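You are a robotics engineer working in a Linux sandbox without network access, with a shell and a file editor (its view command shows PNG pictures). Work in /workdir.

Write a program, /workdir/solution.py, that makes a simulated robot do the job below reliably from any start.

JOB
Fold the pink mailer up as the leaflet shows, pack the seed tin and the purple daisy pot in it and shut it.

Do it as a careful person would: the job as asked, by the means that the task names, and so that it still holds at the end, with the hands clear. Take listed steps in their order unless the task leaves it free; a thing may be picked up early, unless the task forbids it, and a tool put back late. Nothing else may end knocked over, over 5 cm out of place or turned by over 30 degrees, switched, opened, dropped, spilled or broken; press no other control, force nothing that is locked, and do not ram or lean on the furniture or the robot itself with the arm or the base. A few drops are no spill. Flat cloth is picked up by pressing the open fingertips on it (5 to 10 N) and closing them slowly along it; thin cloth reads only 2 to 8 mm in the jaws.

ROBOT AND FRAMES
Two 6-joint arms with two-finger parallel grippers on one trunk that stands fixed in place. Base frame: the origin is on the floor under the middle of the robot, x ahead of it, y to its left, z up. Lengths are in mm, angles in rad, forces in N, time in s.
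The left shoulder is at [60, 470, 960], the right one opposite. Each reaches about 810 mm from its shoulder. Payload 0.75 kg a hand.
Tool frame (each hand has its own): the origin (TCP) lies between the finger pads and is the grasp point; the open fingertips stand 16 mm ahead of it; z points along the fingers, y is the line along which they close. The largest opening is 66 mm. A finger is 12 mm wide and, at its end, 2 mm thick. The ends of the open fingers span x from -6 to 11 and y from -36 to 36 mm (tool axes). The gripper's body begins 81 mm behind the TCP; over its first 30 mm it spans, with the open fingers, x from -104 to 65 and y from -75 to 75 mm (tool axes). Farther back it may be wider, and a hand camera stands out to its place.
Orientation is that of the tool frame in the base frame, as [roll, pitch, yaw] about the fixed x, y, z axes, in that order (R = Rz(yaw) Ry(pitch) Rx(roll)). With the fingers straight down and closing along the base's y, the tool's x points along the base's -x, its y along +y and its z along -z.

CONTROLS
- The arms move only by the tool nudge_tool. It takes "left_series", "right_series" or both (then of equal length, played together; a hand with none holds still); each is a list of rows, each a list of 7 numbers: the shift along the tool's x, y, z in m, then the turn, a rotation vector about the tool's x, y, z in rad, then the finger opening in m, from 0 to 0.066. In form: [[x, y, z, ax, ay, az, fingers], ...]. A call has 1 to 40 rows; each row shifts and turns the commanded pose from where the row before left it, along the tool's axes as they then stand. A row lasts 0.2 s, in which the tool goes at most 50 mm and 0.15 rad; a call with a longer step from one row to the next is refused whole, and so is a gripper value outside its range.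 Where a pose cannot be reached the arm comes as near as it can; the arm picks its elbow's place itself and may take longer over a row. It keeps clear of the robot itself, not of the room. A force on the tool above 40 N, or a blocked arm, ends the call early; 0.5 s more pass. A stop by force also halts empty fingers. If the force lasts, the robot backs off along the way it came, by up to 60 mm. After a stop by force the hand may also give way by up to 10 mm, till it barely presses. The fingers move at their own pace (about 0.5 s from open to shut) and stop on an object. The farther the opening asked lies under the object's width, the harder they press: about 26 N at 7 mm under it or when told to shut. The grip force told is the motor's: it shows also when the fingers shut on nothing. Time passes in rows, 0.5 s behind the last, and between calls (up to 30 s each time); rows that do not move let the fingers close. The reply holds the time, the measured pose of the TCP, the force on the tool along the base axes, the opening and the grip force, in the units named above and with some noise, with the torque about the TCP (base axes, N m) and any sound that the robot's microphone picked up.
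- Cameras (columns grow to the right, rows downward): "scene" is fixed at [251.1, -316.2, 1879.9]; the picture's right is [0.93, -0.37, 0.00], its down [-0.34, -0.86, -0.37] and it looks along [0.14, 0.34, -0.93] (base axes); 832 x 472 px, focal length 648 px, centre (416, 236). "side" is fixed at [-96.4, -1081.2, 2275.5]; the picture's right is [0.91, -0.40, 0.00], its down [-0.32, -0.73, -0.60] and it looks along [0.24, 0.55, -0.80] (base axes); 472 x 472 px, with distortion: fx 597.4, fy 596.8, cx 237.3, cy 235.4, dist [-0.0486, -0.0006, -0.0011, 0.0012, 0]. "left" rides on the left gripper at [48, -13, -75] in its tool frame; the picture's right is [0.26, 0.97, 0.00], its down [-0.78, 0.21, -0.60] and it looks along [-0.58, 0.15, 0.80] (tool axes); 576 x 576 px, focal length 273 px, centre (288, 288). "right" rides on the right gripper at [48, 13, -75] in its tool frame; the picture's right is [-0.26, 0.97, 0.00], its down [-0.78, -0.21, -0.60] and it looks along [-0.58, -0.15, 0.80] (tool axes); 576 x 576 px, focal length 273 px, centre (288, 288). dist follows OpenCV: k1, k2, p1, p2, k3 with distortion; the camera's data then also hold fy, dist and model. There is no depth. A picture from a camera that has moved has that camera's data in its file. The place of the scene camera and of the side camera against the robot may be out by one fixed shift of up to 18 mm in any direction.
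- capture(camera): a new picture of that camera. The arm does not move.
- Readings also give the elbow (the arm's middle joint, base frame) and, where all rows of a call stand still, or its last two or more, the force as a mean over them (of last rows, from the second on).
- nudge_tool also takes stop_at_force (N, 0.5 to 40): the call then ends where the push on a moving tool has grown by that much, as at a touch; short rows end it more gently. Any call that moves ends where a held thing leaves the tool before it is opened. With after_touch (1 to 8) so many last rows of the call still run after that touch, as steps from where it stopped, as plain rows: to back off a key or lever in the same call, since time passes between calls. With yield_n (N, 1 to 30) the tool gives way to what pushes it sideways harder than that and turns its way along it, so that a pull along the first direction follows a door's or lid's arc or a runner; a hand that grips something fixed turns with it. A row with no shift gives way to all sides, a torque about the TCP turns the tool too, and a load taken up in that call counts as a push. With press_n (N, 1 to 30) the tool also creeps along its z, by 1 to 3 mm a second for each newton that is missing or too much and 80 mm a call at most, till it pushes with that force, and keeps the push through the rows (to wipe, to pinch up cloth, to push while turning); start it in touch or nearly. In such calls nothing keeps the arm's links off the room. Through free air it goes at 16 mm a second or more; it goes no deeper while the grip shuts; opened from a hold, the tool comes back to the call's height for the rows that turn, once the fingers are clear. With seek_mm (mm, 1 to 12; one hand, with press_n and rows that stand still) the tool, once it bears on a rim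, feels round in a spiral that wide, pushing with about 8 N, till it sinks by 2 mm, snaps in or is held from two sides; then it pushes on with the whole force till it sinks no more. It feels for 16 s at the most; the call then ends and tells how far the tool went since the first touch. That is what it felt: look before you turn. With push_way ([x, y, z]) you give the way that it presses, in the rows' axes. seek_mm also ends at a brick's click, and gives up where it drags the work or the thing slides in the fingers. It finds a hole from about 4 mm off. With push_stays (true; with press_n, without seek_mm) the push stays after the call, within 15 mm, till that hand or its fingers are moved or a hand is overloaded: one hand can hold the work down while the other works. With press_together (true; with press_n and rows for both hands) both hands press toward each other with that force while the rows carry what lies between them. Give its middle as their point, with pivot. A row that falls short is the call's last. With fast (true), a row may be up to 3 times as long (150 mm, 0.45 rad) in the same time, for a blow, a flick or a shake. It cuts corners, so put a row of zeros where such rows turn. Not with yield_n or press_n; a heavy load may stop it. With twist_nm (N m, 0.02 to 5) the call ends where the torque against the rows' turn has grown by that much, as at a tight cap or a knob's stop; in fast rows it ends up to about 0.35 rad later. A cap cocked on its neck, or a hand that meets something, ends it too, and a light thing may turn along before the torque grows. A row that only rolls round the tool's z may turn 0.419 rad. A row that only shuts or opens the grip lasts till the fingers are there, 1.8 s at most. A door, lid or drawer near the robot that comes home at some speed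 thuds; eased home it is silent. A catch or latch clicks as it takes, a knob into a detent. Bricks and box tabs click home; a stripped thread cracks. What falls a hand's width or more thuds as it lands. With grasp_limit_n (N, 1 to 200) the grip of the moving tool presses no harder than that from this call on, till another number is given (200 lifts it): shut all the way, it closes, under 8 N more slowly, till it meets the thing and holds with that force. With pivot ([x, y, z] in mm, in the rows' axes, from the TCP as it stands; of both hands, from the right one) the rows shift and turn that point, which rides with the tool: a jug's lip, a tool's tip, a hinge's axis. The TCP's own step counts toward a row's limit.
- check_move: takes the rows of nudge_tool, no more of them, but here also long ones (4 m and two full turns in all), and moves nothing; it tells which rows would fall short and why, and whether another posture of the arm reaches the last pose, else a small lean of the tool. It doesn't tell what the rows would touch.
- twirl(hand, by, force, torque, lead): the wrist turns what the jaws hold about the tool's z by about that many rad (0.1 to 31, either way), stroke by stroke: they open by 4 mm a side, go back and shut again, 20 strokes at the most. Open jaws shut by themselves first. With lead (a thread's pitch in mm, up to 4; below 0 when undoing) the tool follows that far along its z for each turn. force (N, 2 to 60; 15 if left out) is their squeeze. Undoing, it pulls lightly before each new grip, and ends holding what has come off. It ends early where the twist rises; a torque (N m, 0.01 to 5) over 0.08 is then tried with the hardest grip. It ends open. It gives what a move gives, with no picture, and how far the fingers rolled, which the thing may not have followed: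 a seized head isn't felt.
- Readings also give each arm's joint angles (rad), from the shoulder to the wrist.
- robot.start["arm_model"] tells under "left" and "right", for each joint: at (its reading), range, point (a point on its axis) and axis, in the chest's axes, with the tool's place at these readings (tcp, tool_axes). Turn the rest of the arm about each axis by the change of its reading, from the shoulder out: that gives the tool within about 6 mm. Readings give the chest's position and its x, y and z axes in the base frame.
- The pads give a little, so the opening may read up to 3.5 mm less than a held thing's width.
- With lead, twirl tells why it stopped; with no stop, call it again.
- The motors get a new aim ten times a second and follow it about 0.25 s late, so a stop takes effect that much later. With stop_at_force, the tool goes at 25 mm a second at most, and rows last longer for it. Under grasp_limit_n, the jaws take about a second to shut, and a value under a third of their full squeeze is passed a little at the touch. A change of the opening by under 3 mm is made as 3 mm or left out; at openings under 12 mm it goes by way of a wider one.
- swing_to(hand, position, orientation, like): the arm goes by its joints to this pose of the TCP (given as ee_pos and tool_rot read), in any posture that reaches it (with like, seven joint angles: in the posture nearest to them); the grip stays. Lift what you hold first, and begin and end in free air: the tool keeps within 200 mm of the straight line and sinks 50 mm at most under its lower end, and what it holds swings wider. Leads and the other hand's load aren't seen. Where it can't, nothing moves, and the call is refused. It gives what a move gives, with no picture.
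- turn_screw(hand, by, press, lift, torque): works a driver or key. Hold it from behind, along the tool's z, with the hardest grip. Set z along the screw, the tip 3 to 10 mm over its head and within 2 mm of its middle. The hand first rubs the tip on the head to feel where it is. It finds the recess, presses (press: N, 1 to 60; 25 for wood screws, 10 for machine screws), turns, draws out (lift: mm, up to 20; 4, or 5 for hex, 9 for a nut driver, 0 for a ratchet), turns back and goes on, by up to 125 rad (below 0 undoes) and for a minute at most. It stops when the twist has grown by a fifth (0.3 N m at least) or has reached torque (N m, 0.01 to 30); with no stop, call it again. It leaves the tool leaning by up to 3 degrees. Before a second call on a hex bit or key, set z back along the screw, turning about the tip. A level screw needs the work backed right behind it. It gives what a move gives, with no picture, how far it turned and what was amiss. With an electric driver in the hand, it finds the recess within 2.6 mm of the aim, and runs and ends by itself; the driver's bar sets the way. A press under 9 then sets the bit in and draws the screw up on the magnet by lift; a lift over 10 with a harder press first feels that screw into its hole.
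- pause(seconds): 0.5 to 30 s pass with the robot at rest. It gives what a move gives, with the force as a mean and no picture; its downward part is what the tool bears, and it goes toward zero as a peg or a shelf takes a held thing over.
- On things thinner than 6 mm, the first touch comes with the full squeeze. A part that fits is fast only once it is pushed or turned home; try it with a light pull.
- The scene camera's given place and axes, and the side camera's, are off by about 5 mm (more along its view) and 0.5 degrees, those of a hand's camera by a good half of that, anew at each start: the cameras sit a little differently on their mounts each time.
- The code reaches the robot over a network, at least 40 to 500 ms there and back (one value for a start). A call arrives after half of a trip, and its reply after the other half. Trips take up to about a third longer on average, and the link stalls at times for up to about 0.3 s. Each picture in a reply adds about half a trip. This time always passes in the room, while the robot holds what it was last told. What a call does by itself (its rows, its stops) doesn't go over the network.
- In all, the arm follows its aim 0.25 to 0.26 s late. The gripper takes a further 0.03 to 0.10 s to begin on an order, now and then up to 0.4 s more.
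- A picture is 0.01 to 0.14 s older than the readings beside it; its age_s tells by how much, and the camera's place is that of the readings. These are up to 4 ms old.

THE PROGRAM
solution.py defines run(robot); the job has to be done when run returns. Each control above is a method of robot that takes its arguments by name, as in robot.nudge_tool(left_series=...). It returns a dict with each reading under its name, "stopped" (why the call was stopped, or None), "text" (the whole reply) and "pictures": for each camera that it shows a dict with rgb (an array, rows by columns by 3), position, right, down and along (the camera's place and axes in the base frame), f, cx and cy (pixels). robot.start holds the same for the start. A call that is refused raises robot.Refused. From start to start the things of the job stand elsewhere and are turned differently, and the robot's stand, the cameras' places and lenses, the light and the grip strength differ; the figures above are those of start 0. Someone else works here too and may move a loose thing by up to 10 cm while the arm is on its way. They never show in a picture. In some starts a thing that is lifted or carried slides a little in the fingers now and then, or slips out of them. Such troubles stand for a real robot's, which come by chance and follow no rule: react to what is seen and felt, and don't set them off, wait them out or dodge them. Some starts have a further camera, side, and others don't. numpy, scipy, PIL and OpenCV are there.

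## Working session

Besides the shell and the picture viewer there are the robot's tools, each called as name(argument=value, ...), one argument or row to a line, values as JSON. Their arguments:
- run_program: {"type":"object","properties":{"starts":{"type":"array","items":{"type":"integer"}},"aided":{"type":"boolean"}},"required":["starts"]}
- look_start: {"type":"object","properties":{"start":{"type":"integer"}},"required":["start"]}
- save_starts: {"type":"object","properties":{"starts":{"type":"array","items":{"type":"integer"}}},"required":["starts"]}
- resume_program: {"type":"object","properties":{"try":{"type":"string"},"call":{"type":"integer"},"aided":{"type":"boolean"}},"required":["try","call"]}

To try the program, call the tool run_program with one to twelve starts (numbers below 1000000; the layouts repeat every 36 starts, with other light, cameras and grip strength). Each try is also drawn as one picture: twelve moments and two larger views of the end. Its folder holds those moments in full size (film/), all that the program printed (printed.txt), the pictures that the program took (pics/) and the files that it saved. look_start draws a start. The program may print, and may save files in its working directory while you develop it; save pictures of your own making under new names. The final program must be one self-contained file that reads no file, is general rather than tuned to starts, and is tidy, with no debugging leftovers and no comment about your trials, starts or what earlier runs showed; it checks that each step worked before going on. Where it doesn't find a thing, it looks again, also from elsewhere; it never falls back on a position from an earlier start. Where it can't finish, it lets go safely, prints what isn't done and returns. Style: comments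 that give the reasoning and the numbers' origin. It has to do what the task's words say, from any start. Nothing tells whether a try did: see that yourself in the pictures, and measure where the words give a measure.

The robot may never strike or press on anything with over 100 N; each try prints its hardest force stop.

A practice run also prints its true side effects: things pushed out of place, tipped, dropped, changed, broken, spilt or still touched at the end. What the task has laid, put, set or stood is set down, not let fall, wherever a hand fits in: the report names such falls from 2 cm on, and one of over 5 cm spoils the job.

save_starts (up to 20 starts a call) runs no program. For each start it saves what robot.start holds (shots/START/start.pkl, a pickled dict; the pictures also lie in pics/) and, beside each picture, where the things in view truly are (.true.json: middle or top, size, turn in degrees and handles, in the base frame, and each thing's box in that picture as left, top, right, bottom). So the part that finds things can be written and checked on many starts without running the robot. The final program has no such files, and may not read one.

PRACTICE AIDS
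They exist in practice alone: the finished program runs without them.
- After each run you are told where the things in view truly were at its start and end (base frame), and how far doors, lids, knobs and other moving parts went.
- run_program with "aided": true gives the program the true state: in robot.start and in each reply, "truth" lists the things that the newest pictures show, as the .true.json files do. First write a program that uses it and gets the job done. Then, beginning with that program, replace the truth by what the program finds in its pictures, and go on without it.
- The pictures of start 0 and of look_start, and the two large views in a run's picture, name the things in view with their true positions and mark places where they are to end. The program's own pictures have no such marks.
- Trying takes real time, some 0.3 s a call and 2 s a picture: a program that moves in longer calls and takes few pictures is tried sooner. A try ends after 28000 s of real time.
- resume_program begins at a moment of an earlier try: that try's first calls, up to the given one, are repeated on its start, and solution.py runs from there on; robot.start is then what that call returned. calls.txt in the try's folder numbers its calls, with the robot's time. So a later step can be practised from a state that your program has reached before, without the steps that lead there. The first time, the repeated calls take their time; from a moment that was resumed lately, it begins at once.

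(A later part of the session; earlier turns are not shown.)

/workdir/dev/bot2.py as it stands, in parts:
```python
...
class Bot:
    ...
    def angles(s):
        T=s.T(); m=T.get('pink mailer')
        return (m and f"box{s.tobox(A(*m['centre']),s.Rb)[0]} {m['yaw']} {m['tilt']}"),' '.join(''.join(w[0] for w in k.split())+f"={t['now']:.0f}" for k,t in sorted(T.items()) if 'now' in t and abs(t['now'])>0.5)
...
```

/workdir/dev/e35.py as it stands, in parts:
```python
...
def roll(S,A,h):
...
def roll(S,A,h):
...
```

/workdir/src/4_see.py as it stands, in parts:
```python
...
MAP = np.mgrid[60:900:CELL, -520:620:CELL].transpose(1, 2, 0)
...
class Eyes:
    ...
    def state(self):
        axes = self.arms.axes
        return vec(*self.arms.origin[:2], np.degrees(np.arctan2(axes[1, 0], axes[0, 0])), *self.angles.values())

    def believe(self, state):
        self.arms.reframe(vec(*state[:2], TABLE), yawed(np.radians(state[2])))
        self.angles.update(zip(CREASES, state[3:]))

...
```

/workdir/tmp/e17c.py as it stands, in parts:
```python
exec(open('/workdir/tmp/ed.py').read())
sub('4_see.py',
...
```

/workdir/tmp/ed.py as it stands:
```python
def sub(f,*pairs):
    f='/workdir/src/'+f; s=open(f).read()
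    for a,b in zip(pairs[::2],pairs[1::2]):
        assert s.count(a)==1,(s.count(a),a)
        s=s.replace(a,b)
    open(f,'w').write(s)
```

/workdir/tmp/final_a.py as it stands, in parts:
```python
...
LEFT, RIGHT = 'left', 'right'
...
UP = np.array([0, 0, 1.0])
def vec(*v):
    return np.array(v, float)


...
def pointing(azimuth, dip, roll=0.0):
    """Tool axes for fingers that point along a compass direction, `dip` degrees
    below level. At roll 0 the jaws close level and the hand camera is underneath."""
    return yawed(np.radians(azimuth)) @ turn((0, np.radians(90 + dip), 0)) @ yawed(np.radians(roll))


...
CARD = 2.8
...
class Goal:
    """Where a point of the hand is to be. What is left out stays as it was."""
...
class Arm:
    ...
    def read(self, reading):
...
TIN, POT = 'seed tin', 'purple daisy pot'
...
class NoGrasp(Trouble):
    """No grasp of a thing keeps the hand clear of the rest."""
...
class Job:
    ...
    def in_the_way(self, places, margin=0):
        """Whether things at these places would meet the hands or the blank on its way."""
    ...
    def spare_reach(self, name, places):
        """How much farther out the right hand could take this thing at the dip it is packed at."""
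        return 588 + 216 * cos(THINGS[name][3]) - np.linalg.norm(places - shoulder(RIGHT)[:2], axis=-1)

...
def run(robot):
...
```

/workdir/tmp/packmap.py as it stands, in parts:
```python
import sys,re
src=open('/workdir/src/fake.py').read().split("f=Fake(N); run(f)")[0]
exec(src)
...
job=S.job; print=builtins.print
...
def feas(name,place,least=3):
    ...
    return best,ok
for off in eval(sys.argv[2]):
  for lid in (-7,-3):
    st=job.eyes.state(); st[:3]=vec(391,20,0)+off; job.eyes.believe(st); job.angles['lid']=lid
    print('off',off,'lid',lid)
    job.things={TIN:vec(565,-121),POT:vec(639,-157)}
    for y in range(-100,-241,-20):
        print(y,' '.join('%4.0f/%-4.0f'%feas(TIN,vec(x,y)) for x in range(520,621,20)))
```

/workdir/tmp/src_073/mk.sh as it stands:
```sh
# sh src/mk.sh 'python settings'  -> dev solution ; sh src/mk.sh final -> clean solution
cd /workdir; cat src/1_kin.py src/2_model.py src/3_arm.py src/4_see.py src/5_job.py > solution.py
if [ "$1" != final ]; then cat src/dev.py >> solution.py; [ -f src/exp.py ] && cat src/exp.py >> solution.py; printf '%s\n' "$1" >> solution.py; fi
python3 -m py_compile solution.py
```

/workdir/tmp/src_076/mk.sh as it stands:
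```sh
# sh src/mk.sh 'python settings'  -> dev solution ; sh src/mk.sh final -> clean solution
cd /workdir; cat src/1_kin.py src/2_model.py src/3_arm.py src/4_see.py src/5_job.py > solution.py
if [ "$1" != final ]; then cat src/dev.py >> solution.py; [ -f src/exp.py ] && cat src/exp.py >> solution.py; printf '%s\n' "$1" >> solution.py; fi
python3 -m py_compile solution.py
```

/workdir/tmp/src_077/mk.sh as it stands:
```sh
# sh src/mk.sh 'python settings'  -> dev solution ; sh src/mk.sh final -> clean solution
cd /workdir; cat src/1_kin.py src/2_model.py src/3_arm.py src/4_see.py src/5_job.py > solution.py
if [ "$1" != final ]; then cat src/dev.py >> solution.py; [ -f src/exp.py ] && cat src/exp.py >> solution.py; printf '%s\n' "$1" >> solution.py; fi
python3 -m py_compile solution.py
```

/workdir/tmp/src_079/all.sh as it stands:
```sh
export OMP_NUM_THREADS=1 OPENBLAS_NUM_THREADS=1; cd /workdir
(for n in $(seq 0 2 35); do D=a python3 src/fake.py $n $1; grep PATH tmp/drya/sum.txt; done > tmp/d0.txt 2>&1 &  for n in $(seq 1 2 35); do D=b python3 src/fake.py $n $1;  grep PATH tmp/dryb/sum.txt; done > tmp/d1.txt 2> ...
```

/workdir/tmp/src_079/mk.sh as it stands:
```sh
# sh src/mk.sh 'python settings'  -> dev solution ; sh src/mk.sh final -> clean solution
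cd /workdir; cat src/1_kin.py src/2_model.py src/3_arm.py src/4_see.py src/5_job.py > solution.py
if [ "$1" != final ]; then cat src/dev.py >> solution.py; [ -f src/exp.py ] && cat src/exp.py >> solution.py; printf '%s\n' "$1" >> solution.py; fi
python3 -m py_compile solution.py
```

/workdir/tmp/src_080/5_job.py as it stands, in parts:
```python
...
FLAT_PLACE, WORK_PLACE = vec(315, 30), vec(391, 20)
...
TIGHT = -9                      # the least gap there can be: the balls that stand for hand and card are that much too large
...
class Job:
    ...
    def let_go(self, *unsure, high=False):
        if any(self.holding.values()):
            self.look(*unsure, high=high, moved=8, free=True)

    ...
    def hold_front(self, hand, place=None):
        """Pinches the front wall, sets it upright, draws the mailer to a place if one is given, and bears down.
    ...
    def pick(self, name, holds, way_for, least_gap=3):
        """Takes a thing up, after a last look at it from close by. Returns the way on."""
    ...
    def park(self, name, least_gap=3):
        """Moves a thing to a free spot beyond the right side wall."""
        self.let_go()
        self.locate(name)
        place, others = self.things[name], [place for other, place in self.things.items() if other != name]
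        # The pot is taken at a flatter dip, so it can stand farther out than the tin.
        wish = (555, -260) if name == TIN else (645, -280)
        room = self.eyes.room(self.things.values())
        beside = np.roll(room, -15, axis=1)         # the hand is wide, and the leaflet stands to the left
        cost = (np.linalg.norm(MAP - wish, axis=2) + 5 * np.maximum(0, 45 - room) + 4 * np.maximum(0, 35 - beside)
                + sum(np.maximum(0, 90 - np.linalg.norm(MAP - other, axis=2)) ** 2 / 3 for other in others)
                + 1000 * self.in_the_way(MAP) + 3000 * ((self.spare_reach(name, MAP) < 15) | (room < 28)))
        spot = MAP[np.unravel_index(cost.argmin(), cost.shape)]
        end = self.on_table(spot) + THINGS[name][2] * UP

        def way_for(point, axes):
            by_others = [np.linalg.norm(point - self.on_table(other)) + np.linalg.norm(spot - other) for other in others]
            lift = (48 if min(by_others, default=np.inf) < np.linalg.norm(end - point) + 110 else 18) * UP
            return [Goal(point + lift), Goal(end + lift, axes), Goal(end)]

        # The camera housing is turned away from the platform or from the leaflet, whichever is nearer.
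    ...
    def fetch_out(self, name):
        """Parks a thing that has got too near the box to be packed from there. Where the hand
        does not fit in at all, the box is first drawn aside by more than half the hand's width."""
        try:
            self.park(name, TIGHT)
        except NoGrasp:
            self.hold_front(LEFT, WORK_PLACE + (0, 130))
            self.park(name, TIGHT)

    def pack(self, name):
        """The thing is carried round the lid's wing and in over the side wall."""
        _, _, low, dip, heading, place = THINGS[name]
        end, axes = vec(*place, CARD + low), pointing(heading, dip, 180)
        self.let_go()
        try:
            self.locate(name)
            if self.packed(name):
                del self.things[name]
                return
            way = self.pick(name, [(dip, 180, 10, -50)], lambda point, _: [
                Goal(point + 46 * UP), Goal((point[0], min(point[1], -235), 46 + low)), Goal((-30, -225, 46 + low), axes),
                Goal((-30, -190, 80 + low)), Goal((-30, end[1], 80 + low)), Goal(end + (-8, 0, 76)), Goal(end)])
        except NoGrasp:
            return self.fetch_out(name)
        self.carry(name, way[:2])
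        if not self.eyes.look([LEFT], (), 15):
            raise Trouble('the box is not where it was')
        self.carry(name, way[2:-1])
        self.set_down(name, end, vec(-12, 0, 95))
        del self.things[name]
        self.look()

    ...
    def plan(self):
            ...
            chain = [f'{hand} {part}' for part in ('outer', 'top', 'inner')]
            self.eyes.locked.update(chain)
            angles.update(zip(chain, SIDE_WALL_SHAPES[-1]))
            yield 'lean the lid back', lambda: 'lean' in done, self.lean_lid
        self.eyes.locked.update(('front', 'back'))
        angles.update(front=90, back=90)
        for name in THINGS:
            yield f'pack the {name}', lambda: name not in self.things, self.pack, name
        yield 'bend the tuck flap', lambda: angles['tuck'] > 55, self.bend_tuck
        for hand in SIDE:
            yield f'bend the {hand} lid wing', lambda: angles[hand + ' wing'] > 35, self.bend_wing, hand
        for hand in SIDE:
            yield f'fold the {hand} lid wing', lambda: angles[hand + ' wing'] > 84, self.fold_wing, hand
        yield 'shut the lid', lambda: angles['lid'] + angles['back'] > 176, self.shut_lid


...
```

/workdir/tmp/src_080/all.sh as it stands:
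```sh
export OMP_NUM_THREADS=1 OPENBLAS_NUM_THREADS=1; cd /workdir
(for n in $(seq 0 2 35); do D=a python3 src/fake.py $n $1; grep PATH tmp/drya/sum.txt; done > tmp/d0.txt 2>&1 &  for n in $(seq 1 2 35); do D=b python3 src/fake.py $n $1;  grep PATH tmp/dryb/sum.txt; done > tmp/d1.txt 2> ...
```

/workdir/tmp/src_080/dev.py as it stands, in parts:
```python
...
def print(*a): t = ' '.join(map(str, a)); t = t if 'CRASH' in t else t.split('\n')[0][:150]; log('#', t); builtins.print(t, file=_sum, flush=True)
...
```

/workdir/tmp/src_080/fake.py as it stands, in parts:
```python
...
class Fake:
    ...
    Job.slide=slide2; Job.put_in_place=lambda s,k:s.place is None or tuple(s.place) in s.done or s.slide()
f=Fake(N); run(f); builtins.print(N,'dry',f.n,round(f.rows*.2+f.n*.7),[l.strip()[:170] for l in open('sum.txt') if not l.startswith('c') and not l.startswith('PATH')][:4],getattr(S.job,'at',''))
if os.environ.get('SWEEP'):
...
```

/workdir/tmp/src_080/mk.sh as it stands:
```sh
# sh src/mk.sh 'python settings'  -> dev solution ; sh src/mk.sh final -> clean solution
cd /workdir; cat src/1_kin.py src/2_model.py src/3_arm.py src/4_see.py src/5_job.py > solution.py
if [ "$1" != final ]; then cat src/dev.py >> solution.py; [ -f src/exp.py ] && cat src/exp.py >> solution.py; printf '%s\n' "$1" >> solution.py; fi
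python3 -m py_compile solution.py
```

```bash
cd /workdir && python3 - <<'EOF'
s=open('tmp/packmap.py').read()
s=s[:s.index('for off in eval')]+'''
for off in eval(sys.argv[2]):
    st=job.eyes.state(); st[:3]=vec(391,20,0)+off; job.eyes.believe(st); job.angles['lid']=-7
    print('off',off)
    job.things={POT:vec(639,-157)}
    print('    ',' '.join('%9d'%x for x in range(560,681,20)))
    for y in range(-60,-201,-20):
        print('%4d'%y,' '.join('%4.0f/%-3.0f'%feas(POT,vec(x,y))+' *'[bool(not job.in_the_way(vec(x,y),7) and job.spare_reach(POT,vec(x,y))>0)] for x in range(560,681,20)))
    job.things={TIN:vec(565,-121),POT:vec(639,-157)}
    for y in range(-100,-161,-20):
        print('%4d'%y,' '.join('%4.0f/%-3.0f'%feas(TIN,vec(x,y))+' *'[bool(not job.in_the_way(vec(x,y),7) and job.spare_reach(TIN,vec(x,y))>0)] for x in range(560,601,20)))
'''
open('tmp/packmap2.py','w').write(s)
EOF
OMP_NUM_THREADS=1 python3 tmp/packmap2.py 0 '[(13,-22,0),(0,35,0),(8,49,3)]' 2>&1 | tail -42; grep -n "def room" -A22 src/4_see.py
```

```text
off (13, -22, 0)
           560       580       600       620       640       660       680
 -60   48/-99    68/-99*   88/-99   108/-99   128/-99   148/-99   168/-99 
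 -80   49/-99    69/-99*   89/-99*  109/-99   129/-99   149/-99   169/-99 
-100   51/15 *   71/-99*   90/-99*  110/-99*  130/-99   150/-99   170/-99 
-120   58/32 *   76/-9 *   95/-99*  114/-99*  134/-8    153/-99   173/-99 
-140   62/43 *   81/50 *  101/-2 *  121/-2 *  139/6  *  158/-99   177/-99 
-160   66/65 *   85/62 *  104/16 *  124/18 *  144/23 *  163/34 *  183/-99 
-180   74/74 *   92/85 *  111/35 *  129/38 *  148/42 *  168/50 *  187/-99 
-200   85/85 *  102/101*  119/52 *  137/57 *  155/61 *  174/68 *  193/78  
-100   37/-99*   22/-99    11/-99 
-120   37/-99*   22/-99*   11/-99 
-140   26/-99*   15/-4 *    8/-6  
-160   20/7  *   28/13 *   14/14 *
off (0, 35, 0)
           560       580       600       620       640       660       680
 -60   69/-99    88/-5 *  107/-0    126/-99   146/-99   165/-99   185/-99 
 -80   74/5      94/11 *  113/19 *  132/-99   151/-99   170/-99   189/-99 
-100   78/14 *   97/30 *  117/38 *  136/43 *  156/-99   176/-99   195/-99 
-120   84/78 *  103/35 *  122/55 *  141/62 *  160/69    179/-99   199/-99 
-140   94/94 *  111/45 *  129/59 *  147/78 *  166/87 *  185/-99   204/-99 
-160  106/106*  122/52 *  139/70 *  156/85 *  174/103*  192/114*  211/-99 
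-180  120/120*  134/134*  150/79 *  166/95 *  183/111*  201/129*  219/-99 
-200  135/135*  148/148*  163/91 *  178/107*  194/122*  211/125*  228/133 
-100   37/22 *   22/-99    11/-99 
-120   37/33 *   22/20 *   11/-99 
-140   43/43 *   29/29 *   12/7   
-160   50/50 *   36/36 *   19/19 *
off (8, 49, 3)
           560       580       600       620       640       660       680
 -60   59/-99    79/-99*   99/-99   117/-99   136/-99   155/-99   174/-99 
 -80   63/-99    82/-99*  102/-99*  121/-99   141/-99   161/-99   181/-99 
-100   70/-99*   88/-99*  107/-99*  126/-99*  145/-99   165/-99   184/-99 
-120   81/-99*   98/-99*  115/-99*  133/-99*  152/-99   170/-99   189/-99 
-140   94/-99*  109/-99*  125/-99*  142/-99*  160/-99*  178/-99   196/-99 
-160  108/-99*  122/-99*  137/-99*  153/-99*  170/-99*  187/-99*  204/-99 
-180  124/-99*  136/-99*  150/-99*  165/-99*  181/-99*  197/-99*  214/-99 
-200  141/-99*  152/-99*  165/-99*  178/-99*  193/-99*  209/-99*  225/-99 
-100   38/21 *   26/-99    18/-99 
-120   39/29 *   27/27 *   18/-99 
-140   43/43 *   31/31 *   18/7   
-160   52/52 *   36/36 *   19/19 *
500:    def room(self, things):
501-        """For each cell, how far it is to the table's edge or to anything but the mailer and these things."""
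502-        for place in things:
503-            self.bare |= np.linalg.norm(MAP - place, axis=2) < 32
504-        solid = cv2.morphologyEx(self.bare.astype(np.uint8), cv2.MORPH_OPEN, np.ones((3, 3)))
505-        return CELL * cv2.distanceTransform(cv2.morphologyEx(solid, cv2.MORPH_CLOSE, np.ones((5, 5))), cv2.DIST_L2, 5)
```

```bash
cd /workdir && cp -r src tmp/src_081 && python3 - <<'EOF'
exec(open('/workdir/tmp/ed.py').read())
sub('5_job.py',
"""        beside = np.roll(room, -15, axis=1)         # the hand is wide, and the leaflet stands to the left
        cost = (np.linalg.norm(MAP - wish, axis=2) + 5 * np.maximum(0, 45 - room) + 4 * np.maximum(0, 35 - beside)
""",
"""        beside = np.roll(room, -15, axis=1)         # the hand is wide, and the leaflet stands to the left
        off_wing = WORK_PLACE[1] - MAP[..., 1]      # under 165 mm, the hand that packs will hardly get past the lid's wing
        cost = (np.linalg.norm(MAP - wish, axis=2) + 5 * np.maximum(0, 45 - room) + 4 * np.maximum(0, 35 - beside)
                + 4 * np.maximum(0, 165 - off_wing)
""",
"""            self.hold_front(LEFT, WORK_PLACE + (0, 130))
            self.park(name, TIGHT)
""",
"""            self.hold_front(LEFT, WORK_PLACE + (0, 130))
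            self.park(name, TIGHT)
        # A small table may have no better spot. So the box will lie as far off as the arm still
        # reaches into it, and the next grasp may be a tight one.
        self.place = WORK_PLACE + (0, 20)
        self.done.add('fetch ' + name)
""",
"""            way = self.pick(name, [(dip, 180, 10, -50)], lambda point, _: [
                Goal(point + 46 * UP), Goal((point[0], min(point[1], -235), 46 + low)), Goal((-30, -225, 46 + low), axes),
                Goal((-30, -190, 80 + low)), Goal((-30, end[1], 80 + low)), Goal(end + (-8, 0, 76)), Goal(end)])
""",
"""            way = self.pick(name, [(dip, 180, 10, -50)], way_for, TIGHT if 'fetch ' + name in self.done else 3)
""",
"""        end, axes = vec(*place, CARD + low), pointing(heading, dip, 180)
        self.let_go()
""",
"""        end, axes = vec(*place, CARD + low), pointing(heading, dip, 180)

        def way_for(point, _):
            return [Goal(point + 46 * UP), Goal((point[0], min(point[1], -235), 46 + low)), Goal((-30, -225, 46 + low), axes),
                    Goal((-30, -190, 80 + low)), Goal((-30, end[1], 80 + low)), Goal(end + (-8, 0, 76)), Goal(end)]

        self.let_go()
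""",
"""        yield 'bend the tuck flap',""",
"""        self.place = WORK_PLACE
        yield 'bend the tuck flap',""")
EOF
grep -n "^MAP\|^CELL" src/*.py; sh src/mk.sh '' && sh src/all.sh >/dev/null; cat tmp/d0.txt tmp/d1.txt | grep -c 'ALL DONE'; cat tmp/d0.txt tmp/d1.txt | sort -n | sed 's/dry//; s/.ALL DONE.//' | tr -s ' ' | paste - - - | cut -c1-200
```

```text
src/4_see.py:266:CELL = 4.0
src/4_see.py:267:MAP = np.mgrid[60:900:CELL, -520:620:CELL].transpose(1, 2, 0)
36
0 412 1073 [] [ 560. -160.] [ 640. -160.] 80	1 402 1050 [] [ 590. -151.] [ 636. -228.] 90	2 412 1065 [] [ 552. -256.] [ 644. -252.] 92
3 412 1064 ['JUMP right 15 [ 1.3 1. 0.4 2.5 -1.4 1.1] [ 1.3 0.8 0.7 2.5 -1.3 1.1]', ] [ 560. -164.] [ 644. -164.] 84	4 412 1065 [] [ 560. -196.] [ 644. -196.] 84	5 402 1045 [] [ 561. -218.] [ 644. -28
6 409 1058 [] [ 556. -260.] [ 644. -280.] 90	7 402 1048 [] [ 556. -260.] [ 637. -179.] 115	8 412 1064 [] [ 556. -220.] [ 644. -216.] 88
9 412 1069 [] [ 552. -228.] [ 644. -228.] 92	10 411 1055 [] [ 560. -184.] [ 640. -184.] 80	11 412 1065 [] [ 556. -220.] [ 644. -212.] 88
12 411 1057 [] [ 556. -260.] [ 644. -276.] 89	13 412 1066 [] [ 560. -148.] [ 632. -148.] 72	14 411 1059 [] [ 552. -248.] [ 644. -252.] 92
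15 409 1056 [] [ 556. -256.] [ 612. -184.] 91	16 409 1060 [] [ 556. -260.] [ 644. -280.] 90	17 411 1061 [] [ 556. -260.] [ 644. -260.] 88
18 409 1062 ['JUMP left 0 [ 1. 0.9 0.3 -0. 2. 1. ] [1. 0.7 0.6 0. 1.9 0.9]', ] [ 556. -260.] [ 644. -308.] 100	19 412 1063 [] [ 564. -196.] [ 644. -184.] 81	20 409 1058 [] [ 556. -260.] [ 644. -272.] 
21 402 1045 [] [ 560. -192.] [ 611. -109.] 97	22 411 1059 [] [ 556. -260.] [ 644. -280.] 90	23 409 1060 [] [ 560. -204.] [ 644. -204.] 84
24 401 1039 [] [ 602. -224.] [ 680. -244.] 81	25 412 1069 ['JUMP right 16 [0.7 0.9 0.7 0.8 1.6 0.5] [0.7 1.1 0.3 0.7 1.7 0.5]', ] [ 560. -164.] [ 644. -164.] 84	26 412 1066 [] [ 560. -180.] [ 652. -18
27 402 1046 ['JUMP right 15 [ 1.3 1. 0.4 2.5 -1.4 1.1] [ 1.3 0.8 0.7 2.5 -1.2 1.1]', ] [ 552. -256.] [ 583. -173.] 89	28 401 1038 [] [ 548. -232.] [ 577. -155.] 82	29 412 1067 [] [ 552. -240.] [ 644. 
30 412 1066 [] [ 560. -208.] [ 644. -216.] 84	31 412 1067 [] [ 556. -260.] [ 644. -272.] 89	32 412 1067 ['JUMP right 16 [0.8 0.9 0.7 0.8 1.6 0.5] [0.7 1.1 0.4 0.7 1.7 0.5]', ] [ 560. -168.] [ 648. -17
33 413 1066 [] [ 560. -168.] [ 648. -172.] 88	34 399 1038 [] [ 556. -256.] [ 553. -164.] 92	35 412 1070 [] [ 556. -260.] [ 644. -276.] 89
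```

```bash
cd /workdir && cat > tmp/packtest.py <<'EOF'
import sys,re
src=open('/workdir/src/fake.py').read().split("f=Fake(N); run(f)")[0]
exec(src)
TP,PP,off,stay=eval(sys.argv[2]); sys.argv=sys.argv[:2]
_pack=Job.pack; _park=Job.park; ev=[]
def pack(s,name):
    if not hasattr(s,'forced'):
        s.forced=1; st=s.eyes.state(); st[:3]=vec(391,20,0)+off; s.eyes.believe(st); s.things.update({TIN:vec(*TP),POT:vec(*PP)})
    ev.append(('pack',name[:4],s.things[name].round(),s.eyes.state()[:3].round()))
    return _pack(s,name)
def park(s,name,*a):
    was=s.things[name]; _park(s,name,*a)
    if hasattr(s,'forced'):
        ev.append('park')
        if stay: s.things[name]=was
Job.pack=pack; Job.park=park
f=Fake(N); run(f)
builtins.print([l.strip()[:100] for l in open('sum.txt') if not l.startswith('c')][:4],re.sub(r'array|[ ]|\.','',str(ev)))
EOF
export OMP_NUM_THREADS=1; i=0; for c in '(565,-121),(639,-157),(13,-4,0),1' '(565,-121),(639,-157),(13,-4,0),0' '(560,-100),(611,-109),(12,-22,0),1' '(560,-148),(632,-148),(12,-22,-5),1' '(560,-148),(632,-148),(12,-22,5),1' '(560,-148),(590,-70),(0,0,0),0' '(560,-148),(632,-148),(12,22,5),0' '(560,-148),(632,-148),(-12,22,-5),0'; do i=$((i+1)); (echo "$c $(D=p$i python3 tmp/packtest.py 13 "$c" 2>&1 | tail -1 | cut -c1-600)") & [ $((i%2)) = 0 ] && wait; done; wait
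```

```text
(565,-121),(639,-157),(13,-4,0),1 ['ALL DONE'] [('pack','seed',([565,-121]),([404,16,0])),'park',('pack','seed',([565,-121]),([391,40,0])),('pack','purp',([639,-157]),([391,40,0]))]
(565,-121),(639,-157),(13,-4,0),0 ['ALL DONE'] [('pack','seed',([565,-121]),([404,16,0])),'park',('pack','seed',([560,-144]),([391,40,0])),('pack','purp',([639,-157]),([391,40,0]))]
(560,-148),(632,-148),(12,-22,-5),1 ['ALL DONE'] [('pack','seed',([560,-148]),([403,-2,-5])),'park',('pack','seed',([560,-148]),([391,40,0])),('pack','purp',([632,-148]),([391,40,0]))]
(560,-100),(611,-109),(12,-22,0),1 ['ALL DONE'] [('pack','seed',([560,-100]),([403,-2,0])),'park',('pack','seed',([560,-100]),([391,40,0])),('pack','purp',([611,-109]),([391,40,0]))]
(560,-148),(632,-148),(12,-22,5),1 ['ALL DONE'] [('pack','seed',([560,-148]),([403,-2,5])),('pack','purp',([632,-148]),([403,-2,5]))]
(560,-148),(590,-70),(0,0,0),0 ['ALL DONE'] [('pack','seed',([560,-148]),([391,20,0])),('pack','purp',([590,-70]),([391,20,0])),'park',('pack','purp',([632,-148]),([391,40,0]))]
(560,-148),(632,-148),(-12,22,-5),0 ['ALL DONE'] [('pack','seed',([560,-148]),([379,42,-5])),('pack','purp',([632,-148]),([379,42,-5]))]
(560,-148),(632,-148),(12,22,5),0 ['ALL DONE'] [('pack','seed',([560,-148]),([403,42,5])),('pack','purp',([632,-148]),([403,42,5]))]
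```

```bash
cd /workdir && cat > src/exp.py <<'EOF'
_pick=Job.pick
def pick(s,name,*a):
    if sys._getframe(1).f_code.co_name=='pack' and name==POT and not hasattr(s,'forced'):
        s.forced=1; print('   FORCED fetch'); raise NoGrasp('forced')
    return _pick(s,name,*a)
Job.pick=pick
EOF
sh src/mk.sh 'AIDED_LOOK=False; AIDED_THINGS=False'; cat rep.sh
```

```text
for d in runs/$1_start*; do echo "== ${d#runs/} $(tail -1 $d/sum.txt | cut -c1-60) $(grep -c . $d/calls.txt)"; grep -v '^c[0-9]' $d/sum.txt | grep -v 'sound\|heard\|ALL DONE\|   cal \|left the tool' | cut -c1-${2:-150} | head -${3:-8}; done
```

run_program(
  starts=[1008,1021,1033,1040],
  aided=true,
)

```text
start 1008: the program ran to its end; ended at 1491 s after 849 calls; force stops 0; side effects: none; picture: runs/082_start1008/film.png
truly, at the start (base frame, mm): pink mailer middle [319.0, 202.0, 741.0], turned -98.0 degrees; seed tin middle [332.0, -81.0, 749.0], turned 105.0 degrees; pink mailer inside top [323.0, 201.0, 743.0], turned -98.0 degrees; purple daisy pot middle [492.0, 3.0, 758.0], turned 118.0 degrees; pink mailer right inner wall middle [295.0, 17.0, 741.0], turned to 0.0 degrees (shut 90.0, open 0.0); pink mailer right wall top middle [299.0, 51.0, 741.0], turned to 0.0 degrees (shut 90.0, open 0.0); pink mailer right outer wall middle [304.0, 87.0, 741.0], turned to -0.0 degrees (shut 90.0, open 0.0); pink mailer right back ear middle [390.0, 88.0, 741.0], turned to 0.0 degrees (shut 90.0, open 0.0); pink mailer left back ear middle [418.0, 294.0, 741.0], turned to 0.0 degrees (shut 90.0, open 0.0); pink mailer left outer wall middle [335.0, 317.0, 741.0], turned to -0.0 degrees (shut 90.0, open 0.0); pink mailer left wall top middle [340.0, 353.0, 741.0],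 turned to 0.0 degrees (shut 90.0, open 0.0); pink mailer right lid wing middle [477.0, 84.0, 741.0], turned to 0.0 degrees (shut 90.0, open 0.0); pink mailer back wall middle [405.0, 190.0, 741.0], turned to -0.0 degrees (shut 90.0, open 0.0); pink mailer left lid wing middle [502.0, 274.0, 741.0], turned to 0.0 degrees (shut 90.0, open 0.0); pink mailer left inner wall middle [344.0, 387.0, 741.0], turned to 0.0 degrees (shut 90.0, open 0.0); pink mailer right front ear middle [221.0, 110.0, 741.0], turned to -0.0 degrees (shut 90.0, open 0.0)
truly, at the end (base frame, mm): pink mailer middle [382.0, 17.0, 741.0], turned -86.0 degrees; seed tin middle [383.0, 0.0, 752.0], turned 104.0 degrees; pink mailer inside top [386.0, 17.0, 743.0], turned -86.0 degrees; purple daisy pot middle [400.0, 52.0, 761.0], turned 127.0 degrees; pink mailer right wall top middle [388.0, -63.0, 806.0], turned to 94.7 degrees (shut 90.0, open 0.0); pink mailer left wall top middle [377.0, 96.0, 806.0], turned to 94.2 degrees (shut 90.0, open 0.0); pink mailer right outer wall middle [388.0, -67.0, 774.0], turned to 89.6 degrees (shut 90.0, open 0.0); pink mailer left outer wall middle [376.0, 100.0, 774.0], turned to 89.6 degrees (shut 90.0, open 0.0); pink mailer right lid wing middle [389.0, -54.0, 780.0], turned to 93.2 degrees (shut 90.0, open 0.0); pink mailer left back ear middle [406.0, 98.0, 772.0], turned to 90.0 degrees (shut 90.0, open 0.0); pink mailer right inner wall middle [388.0, -60.0, 774.0], turned to 84.6 degrees (shut 90.0, open 0.0); pink mailer right front ear middle [358.0, -66.0, 773.0], turned to 89.5 degrees (shut 90.0, open 0.0); pink mailer left lid wing middle [379.0, 88.0, 780.0], turned to 91.3 degrees (shut 90.0, open 0.0); pink mailer right back ear middle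 [418.0, -61.0, 772.0], turned to 89.5 degrees (shut 90.0, open 0.0); pink mailer left inner wall middle [377.0, 93.0, 774.0], turned to 85.1 degrees (shut 90.0, open 0.0); pink mailer left front ear middle [346.0, 94.0, 773.0], turned to 89.7 degrees (shut 90.0, open 0.0)
truly, parts that move: pink mailer right inner wall turns from 90 (shut) to 0 (open) degrees: 0 at the start, 0 to 109.5 on the way, 84.6 at the end; pink mailer right wall top turns from 90 (shut) to 0 (open) degrees: 0 at the start, 0 to 99 on the way, 94.7 at the end; pink mailer right outer wall turns from 90 (shut) to 0 (open) degrees: -0 at the start, -1.4 to 90.5 on the way, 89.6 at the end; pink mailer right back ear turns from 90 (shut) to 0 (open) degrees: 0 at the start, -26.4 to 172 on the way, 89.5 at the end; pink mailer left back ear turns from 90 (shut) to 0 (open) degrees: 0 at the start, -14.6 to 172 on the way, 90 at the end; pink mailer left outer wall turns from 90 (shut) to 0 (open) degrees: -0 at the start, -0 to 90.5 on the way, 89.6 at the end; pink mailer left wall top turns from 90 (shut) to 0 (open) degrees: 0 at the start, 0 to 94.8 on the way, 94.2 at the end; pink mailer right lid wing turns from 90 (shut) to 0 (open) degrees: 0 at the start, 0 to 172 on the way, 93.2 at the end

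start 1021: the program ran to its end; ended at 1327 s after 689 calls; force stops 0; side effects: none; picture: runs/082_start1021/film.png
truly, at the start (base frame, mm): pink mailer middle [345.0, 136.0, 741.0], turned -114.0 degrees; seed tin middle [327.0, -131.0, 749.0], turned 90.0 degrees; pink mailer inside top [348.0, 134.0, 743.0], turned -114.0 degrees; purple daisy pot middle [422.0, -105.0, 758.0], turned 58.0 degrees; pink mailer left outer wall middle [391.0, 242.0, 741.0], turned to -0.0 degrees (shut 90.0, open 0.0); pink mailer left wall top middle [405.0, 275.0, 741.0], turned to 0.0 degrees (shut 90.0, open 0.0); pink mailer left front ear middle [308.0, 265.0, 741.0], turned to -0.0 degrees (shut 90.0, open 0.0); pink mailer left back ear middle [464.0, 197.0, 741.0], turned to 0.0 degrees (shut 90.0, open 0.0); pink mailer front wall middle [266.0, 170.0, 741.0], turned to 0.0 degrees (shut 90.0, open 0.0); pink mailer back wall middle [424.0, 101.0, 741.0], turned to -0.0 degrees (shut 90.0, open 0.0); pink mailer left inner wall middle [419.0, 307.0, 741.0], turned to 0.0 degrees (shut 90.0, open 0.0); pink mailer right inner wall middle [270.0, -36.0, 741.0], turned to 0.0 degrees (shut 90.0, open 0.0); pink mailer right outer wall middle [298.0, 29.0, 741.0], turned to -0.0 degrees (shut 90.0, open 0.0); pink mailer right wall top middle [284.0, -4.0, 741.0], turned to 0.0 degrees (shut 90.0, open 0.0); pink mailer left lid wing middle [540.0, 155.0, 741.0], turned to 0.0 degrees (shut 90.0, open 0.0); pink mailer right front ear middle [225.0, 75.0, 741.0], turned to -0.0 degrees (shut 90.0, open 0.0)
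truly, at the end (base frame, mm): pink mailer middle [376.0, 39.0, 741.0], turned -92.0 degrees; seed tin middle [372.0, 17.0, 752.0], turned 77.0 degrees; pink mailer inside top [380.0, 39.0, 743.0], turned -92.0 degrees; purple daisy pot middle [398.0, 66.0, 761.0], turned 67.0 degrees; pink mailer right wall top middle [373.0, -41.0, 806.0], turned to 92.9 degrees (shut 90.0, open 0.0); pink mailer left wall top middle [378.0, 119.0, 806.0], turned to 93.0 degrees (shut 90.0, open 0.0); pink mailer right outer wall middle [373.0, -44.0, 774.0], turned to 89.6 degrees (shut 90.0, open 0.0); pink mailer right back ear middle [402.0, -42.0, 772.0], turned to 90.0 degrees (shut 90.0, open 0.0); pink mailer left outer wall middle [379.0, 123.0, 774.0], turned to 89.6 degrees (shut 90.0, open 0.0); pink mailer right lid wing middle [374.0, -31.0, 780.0], turned to 93.4 degrees (shut 90.0, open 0.0); pink mailer right inner wall middle [373.0, -37.0, 774.0], turned to 86.5 degrees (shut 90.0, open 0.0); pink mailer left lid wing middle [379.0, 110.0, 780.0], turned to 92.6 degrees (shut 90.0, open 0.0); pink mailer left inner wall middle [378.0, 116.0, 774.0], turned to 86.4 degrees (shut 90.0, open 0.0); pink mailer left back ear middle [408.0, 118.0, 772.0], turned to 89.5 degrees (shut 90.0, open 0.0); pink mailer left front ear middle [348.0, 120.0, 773.0], turned to 89.5 degrees (shut 90.0, open 0.0); pink mailer right front ear middle [342.0, -40.0, 773.0], turned to 89.9 degrees (shut 90.0, open 0.0)
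truly, parts that move: pink mailer left outer wall turns from 90 (shut) to 0 (open) degrees: -0 at the start, -0 to 90.9 on the way, 89.6 at the end; pink mailer left wall top turns from 90 (shut) to 0 (open) degrees: 0 at the start, 0 to 94.2 on the way, 93 at the end; pink mailer left front ear turns from 90 (shut) to 0 (open) degrees: -0 at the start, -12.7 to 172 on the way, 89.5 at the end; pink mailer left back ear turns from 90 (shut) to 0 (open) degrees: 0 at the start, -16.8 to 172 on the way, 89.5 at the end; pink mailer front wall turns from 90 (shut) to 0 (open) degrees: 0 at the start, 0 to 144 on the way, 89.2 at the end; pink mailer back wall turns from 90 (shut) to 0 (open) degrees: -0 at the start, -0 to 149.8 on the way, 91.2 at the end; pink mailer left inner wall turns from 90 (shut) to 0 (open) degrees: 0 at the start, 0 to 110.4 on the way, 86.4 at the end; pink mailer right inner wall turns from 90 (shut) to 0 (open) degrees: 0 at the start, 0 to 109.8 on the way, 86.5 at the end

start 1033: the program ran to its end; ended at 1370 s after 767 calls; force stops 0; side effects: none; picture: runs/082_start1033/film.png
truly, at the start (base frame, mm): pink mailer middle [316.0, 165.0, 741.0], turned -87.0 degrees; seed tin middle [494.0, -2.0, 749.0], turned 75.0 degrees; pink mailer inside top [320.0, 165.0, 743.0], turned -87.0 degrees; purple daisy pot middle [359.0, -140.0, 758.0], turned -143.0 degrees; pink mailer left back ear middle [396.0, 272.0, 741.0], turned to 0.0 degrees (shut 90.0, open 0.0); pink mailer back wall middle [403.0, 169.0, 741.0], turned to -0.0 degrees (shut 90.0, open 0.0); pink mailer left outer wall middle [311.0, 281.0, 741.0], turned to -0.0 degrees (shut 90.0, open 0.0); pink mailer left wall top middle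 [309.0, 316.0, 741.0], turned to 0.0 degrees (shut 90.0, open 0.0); pink mailer left lid wing middle [483.0, 269.0, 741.0], turned to 0.0 degrees (shut 90.0, open 0.0); pink mailer lid middle [487.0, 173.0, 741.0], turned to -0.0 degrees (shut 90.0, open 0.0); pink mailer left inner wall middle [307.0, 352.0, 741.0], turned to 0.0 degrees (shut 90.0, open 0.0); pink mailer left front ear middle [226.0, 264.0, 741.0], turned to -0.0 degrees (shut 90.0, open 0.0); pink mailer front wall middle [230.0, 161.0, 741.0], turned to 0.0 degrees (shut 90.0, open 0.0); pink mailer right inner wall middle [325.0, -22.0, 741.0], turned to 0.0 degrees (shut 90.0, open 0.0); pink mailer right back ear middle [406.0, 65.0, 741.0], turned to 0.0 degrees (shut 90.0, open 0.0); pink mailer right wall top middle [323.0, 13.0, 741.0], turned to 0.0 degrees (shut 90.0, open 0.0)
truly, at the end (base frame, mm): pink mailer middle [381.0, 19.0, 742.0], turned -87.0 degrees; seed tin middle [379.0, 2.0, 752.0], turned 68.0 degrees; pink mailer inside top [385.0, 19.0, 743.0], turned -87.0 degrees; purple daisy pot middle [398.0, 54.0, 761.0], turned -130.0 degrees; pink mailer left wall top middle [377.0, 99.0, 806.0], turned to 94.0 degrees (shut 90.0, open 0.0); pink mailer right wall top middle [385.0, -61.0, 806.0], turned to 94.8 degrees (shut 90.0, open 0.0); pink mailer left outer wall middle [377.0, 102.0, 774.0], turned to 89.6 degrees (shut 90.0, open 0.0); pink mailer right outer wall middle [385.0, -65.0, 774.0], turned to 89.6 degrees (shut 90.0, open 0.0); pink mailer left back ear middle [406.0, 100.0, 772.0], turned to 89.5 degrees (shut 90.0, open 0.0); pink mailer left lid wing middle [379.0, 89.0, 780.0], turned to 93.1 degrees (shut 90.0, open 0.0); pink mailer right lid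 wing middle [386.0, -52.0, 780.0], turned to 93.3 degrees (shut 90.0, open 0.0); pink mailer left inner wall middle [377.0, 95.0, 774.0], turned to 85.4 degrees (shut 90.0, open 0.0); pink mailer right inner wall middle [385.0, -57.0, 774.0], turned to 84.6 degrees (shut 90.0, open 0.0); pink mailer right back ear middle [414.0, -60.0, 772.0], turned to 89.5 degrees (shut 90.0, open 0.0); pink mailer left front ear middle [346.0, 97.0, 773.0], turned to 89.5 degrees (shut 90.0, open 0.0); pink mailer lid middle [381.0, 19.0, 804.0], turned to 91.3 degrees (shut 90.0, open 0.0)
truly, parts that move: pink mailer left back ear turns from 90 (shut) to 0 (open) degrees: 0 at the start, -16.8 to 172 on the way, 89.5 at the end; pink mailer back wall turns from 90 (shut) to 0 (open) degrees: -0 at the start, -0 to 148.9 on the way, 90.3 at the end; pink mailer left outer wall turns from 90 (shut) to 0 (open) degrees: -0 at the start, -0.4 to 90.5 on the way, 89.6 at the end; pink mailer left wall top turns from 90 (shut) to 0 (open) degrees: 0 at the start, 0 to 94 on the way, 94 at the end; pink mailer left lid wing turns from 90 (shut) to 0 (open) degrees: 0 at the start, -3.5 to 172 on the way, 93.1 at the end; pink mailer lid turns from 90 (shut) to 0 (open) degrees: -0 at the start, -9.7 to 91.4 on the way, 91.3 at the end; pink mailer left inner wall turns from 90 (shut) to 0 (open) degrees: 0 at the start, 0 to 109.4 on the way, 85.4 at the end; pink mailer left front ear turns from 90 (shut) to 0 (open) degrees: -0 at the start, -10.7 to 172 on the way, 89.5 at the end

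start 1040: the program ran to its end; ended at 1385 s after 709 calls; force stops 0; side effects: none; picture: runs/082_start1040/film.png
truly, at the start (base frame, mm): pink mailer middle [311.0, 166.0, 741.0], turned -85.0 degrees; seed tin middle [603.0, -82.0, 749.0], turned -54.0 degrees; pink mailer inside top [315.0, 167.0, 743.0], turned -85.0 degrees; purple daisy pot middle [406.0, -136.0, 758.0], turned -143.0 degrees; pink mailer right inner wall middle [327.0, -20.0, 741.0], turned to 0.0 degrees (shut 90.0, open 0.0); pink mailer right wall top middle [324.0, 15.0, 741.0], turned to 0.0 degrees (shut 90.0, open 0.0); pink mailer right outer wall middle [321.0, 51.0, 741.0], turned to -0.0 degrees (shut 90.0, open 0.0); pink mailer right back ear middle [405.0, 70.0, 741.0], turned to 0.0 degrees (shut 90.0, open 0.0); pink mailer right lid wing middle [490.0, 85.0, 741.0], turned to 0.0 degrees (shut 90.0, open 0.0); pink mailer right front ear middle [235.0, 56.0, 741.0], turned to -0.0 degrees (shut 90.0, open 0.0); pink mailer left back ear middle [387.0, 277.0, 741.0], turned to 0.0 degrees (shut 90.0, open 0.0); pink mailer left outer wall middle [301.0, 282.0, 741.0], turned to -0.0 degrees (shut 90.0, open 0.0); pink mailer back wall middle [398.0, 174.0, 741.0], turned to -0.0 degrees (shut 90.0, open 0.0); pink mailer left lid wing middle [474.0, 277.0, 741.0], turned to 0.0 degrees (shut 90.0, open 0.0); pink mailer left wall top middle [298.0, 318.0, 741.0], turned to 0.0 degrees (shut 90.0, open 0.0); pink mailer left inner wall middle [295.0, 353.0, 741.0], turned to 0.0 degrees (shut 90.0, open 0.0)
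truly, at the end (base frame, mm): pink mailer middle [387.0, 34.0, 741.0], turned -92.0 degrees; seed tin middle [384.0, 15.0, 752.0], turned -62.0 degrees; pink mailer inside top [391.0, 34.0, 743.0], turned -92.0 degrees; purple daisy pot middle [404.0, 62.0, 761.0], turned -136.0 degrees; pink mailer right wall top middle [384.0, -46.0, 806.0], turned to 94.0 degrees (shut 90.0, open 0.0); pink mailer left wall top middle [390.0, 114.0, 806.0], turned to 92.7 degrees (shut 90.0, open 0.0); pink mailer right outer wall middle [384.0, -49.0, 774.0], turned to 89.6 degrees (shut 90.0, open 0.0); pink mailer left outer wall middle [390.0, 118.0, 774.0], turned to 89.6 degrees (shut 90.0, open 0.0); pink mailer right back ear middle [413.0, -47.0, 772.0], turned to 89.5 degrees (shut 90.0, open 0.0); pink mailer right lid wing middle [386.0, -37.0, 780.0], turned to 92.4 degrees (shut 90.0, open 0.0); pink mailer right inner wall middle [384.0, -42.0, 774.0], turned to 85.4 degrees (shut 90.0, open 0.0); pink mailer left inner wall middle [390.0, 110.0, 774.0], turned to 86.6 degrees (shut 90.0, open 0.0); pink mailer left lid wing middle [391.0, 103.0, 780.0], turned to 97.6 degrees (shut 90.0, open 0.0); pink mailer left back ear middle [420.0, 113.0, 772.0], turned to 89.5 degrees (shut 90.0, open 0.0); pink mailer left front ear middle [360.0, 115.0, 773.0], turned to 89.5 degrees (shut 90.0, open 0.0); pink mailer right front ear middle [353.0, -45.0, 773.0], turned to 89.5 degrees (shut 90.0, open 0.0)
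truly, parts that move: pink mailer right inner wall turns from 90 (shut) to 0 (open) degrees: 0 at the start, 0 to 109.3 on the way, 85.4 at the end; pink mailer right wall top turns from 90 (shut) to 0 (open) degrees: 0 at the start, 0 to 99.2 on the way, 94 at the end; pink mailer right outer wall turns from 90 (shut) to 0 (open) degrees: -0 at the start, -0.5 to 90.4 on the way, 89.6 at the end; pink mailer right back ear turns from 90 (shut) to 0 (open) degrees: 0 at the start, -27.2 to 172 on the way, 89.5 at the end; pink mailer right lid wing turns from 90 (shut) to 0 (open) degrees: 0 at the start, -1.2 to 172 on the way, 92.4 at the end; pink mailer right front ear turns from 90 (shut) to 0 (open) degrees: -0 at the start, -11.6 to 172 on the way, 89.5 at the end; pink mailer left back ear turns from 90 (shut) to 0 (open) degrees: 0 at the start, -16.8 to 172 on the way, 89.5 at the end; pink mailer left outer wall turns from 90 (shut) to 0 (open) degrees: -0 at the start, -0.3 to 90.5 on the way, 89.6 at the end
```

```bash
cd /workdir && sh rep.sh 082 170 12; grep -n "THING\|^--" runs/082_start1008/out.txt | tail -32 | cut -c1-150
```

```text
== 082_start1008 ALL DONE 849
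trying again to move the purple daisy pot aside: the purple daisy pot is not in the jaws
   MOVED 78 purple daisy pot [487.    5.5] [548. -60.] [547.8 -60.6]
   FORCED fetch
== 082_start1021 ALL DONE 689
   FORCED fetch
== 082_start1033 ALL DONE 767
   FORCED fetch
== 082_start1040 ALL DONE 709
   MOVED 126 seed tin [ 562.  -156.4] [604.7 -91.6] [604.5 -92. ]
   FORCED fetch
98:124 THING seed tin [ 559.5 -153.6] err [-0.4  0.9]
100:-- prise up a lid wing
126:-- raise the back wall
142:-- bend the front wall
171:-- fold the back wall
190:-- fold the front wall
214:-- fold the left back ear
234:-- fold the left front ear
248:-- fold the right back ear
268:-- fold the right front ear
282:-- fold the left side wall
318:-- latch the left side wall
320:-- lean the lid back
329:-- fold the right side wall
357:-- latch the right side wall
359:-- lean the lid back
361:-- pack the seed tin
364:481 THING seed tin [ 557.1 -153.7] err [-2.8  0.8]
366:486 THING seed tin [ 559.4 -154. ] err [-0.5  0.5]
383:-- pack the purple daisy pot
384:513 THING purple daisy pot [ 637.3 -150.3] err [0.5 0.3]
386:515 THING purple daisy pot [ 637.3 -150.3] err [0.5 0.3]
388:520 THING purple daisy pot [ 637. -151.] err [ 0.1 -0.4]
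398:535 THING purple daisy pot [ 637.5 -151.5] err [-0.4  0.1]
441:598 THING purple daisy pot [ 637.5 -151. ] err [-0.4  0.6]
443:603 THING purple daisy pot [ 637.6 -151.5] err [-0.2  0.1]
460:-- bend the tuck flap
473:-- bend the left lid wing
530:-- bend the right lid wing
545:-- fold the left lid wing
562:-- fold the right lid wing
593:-- shut the lid
```

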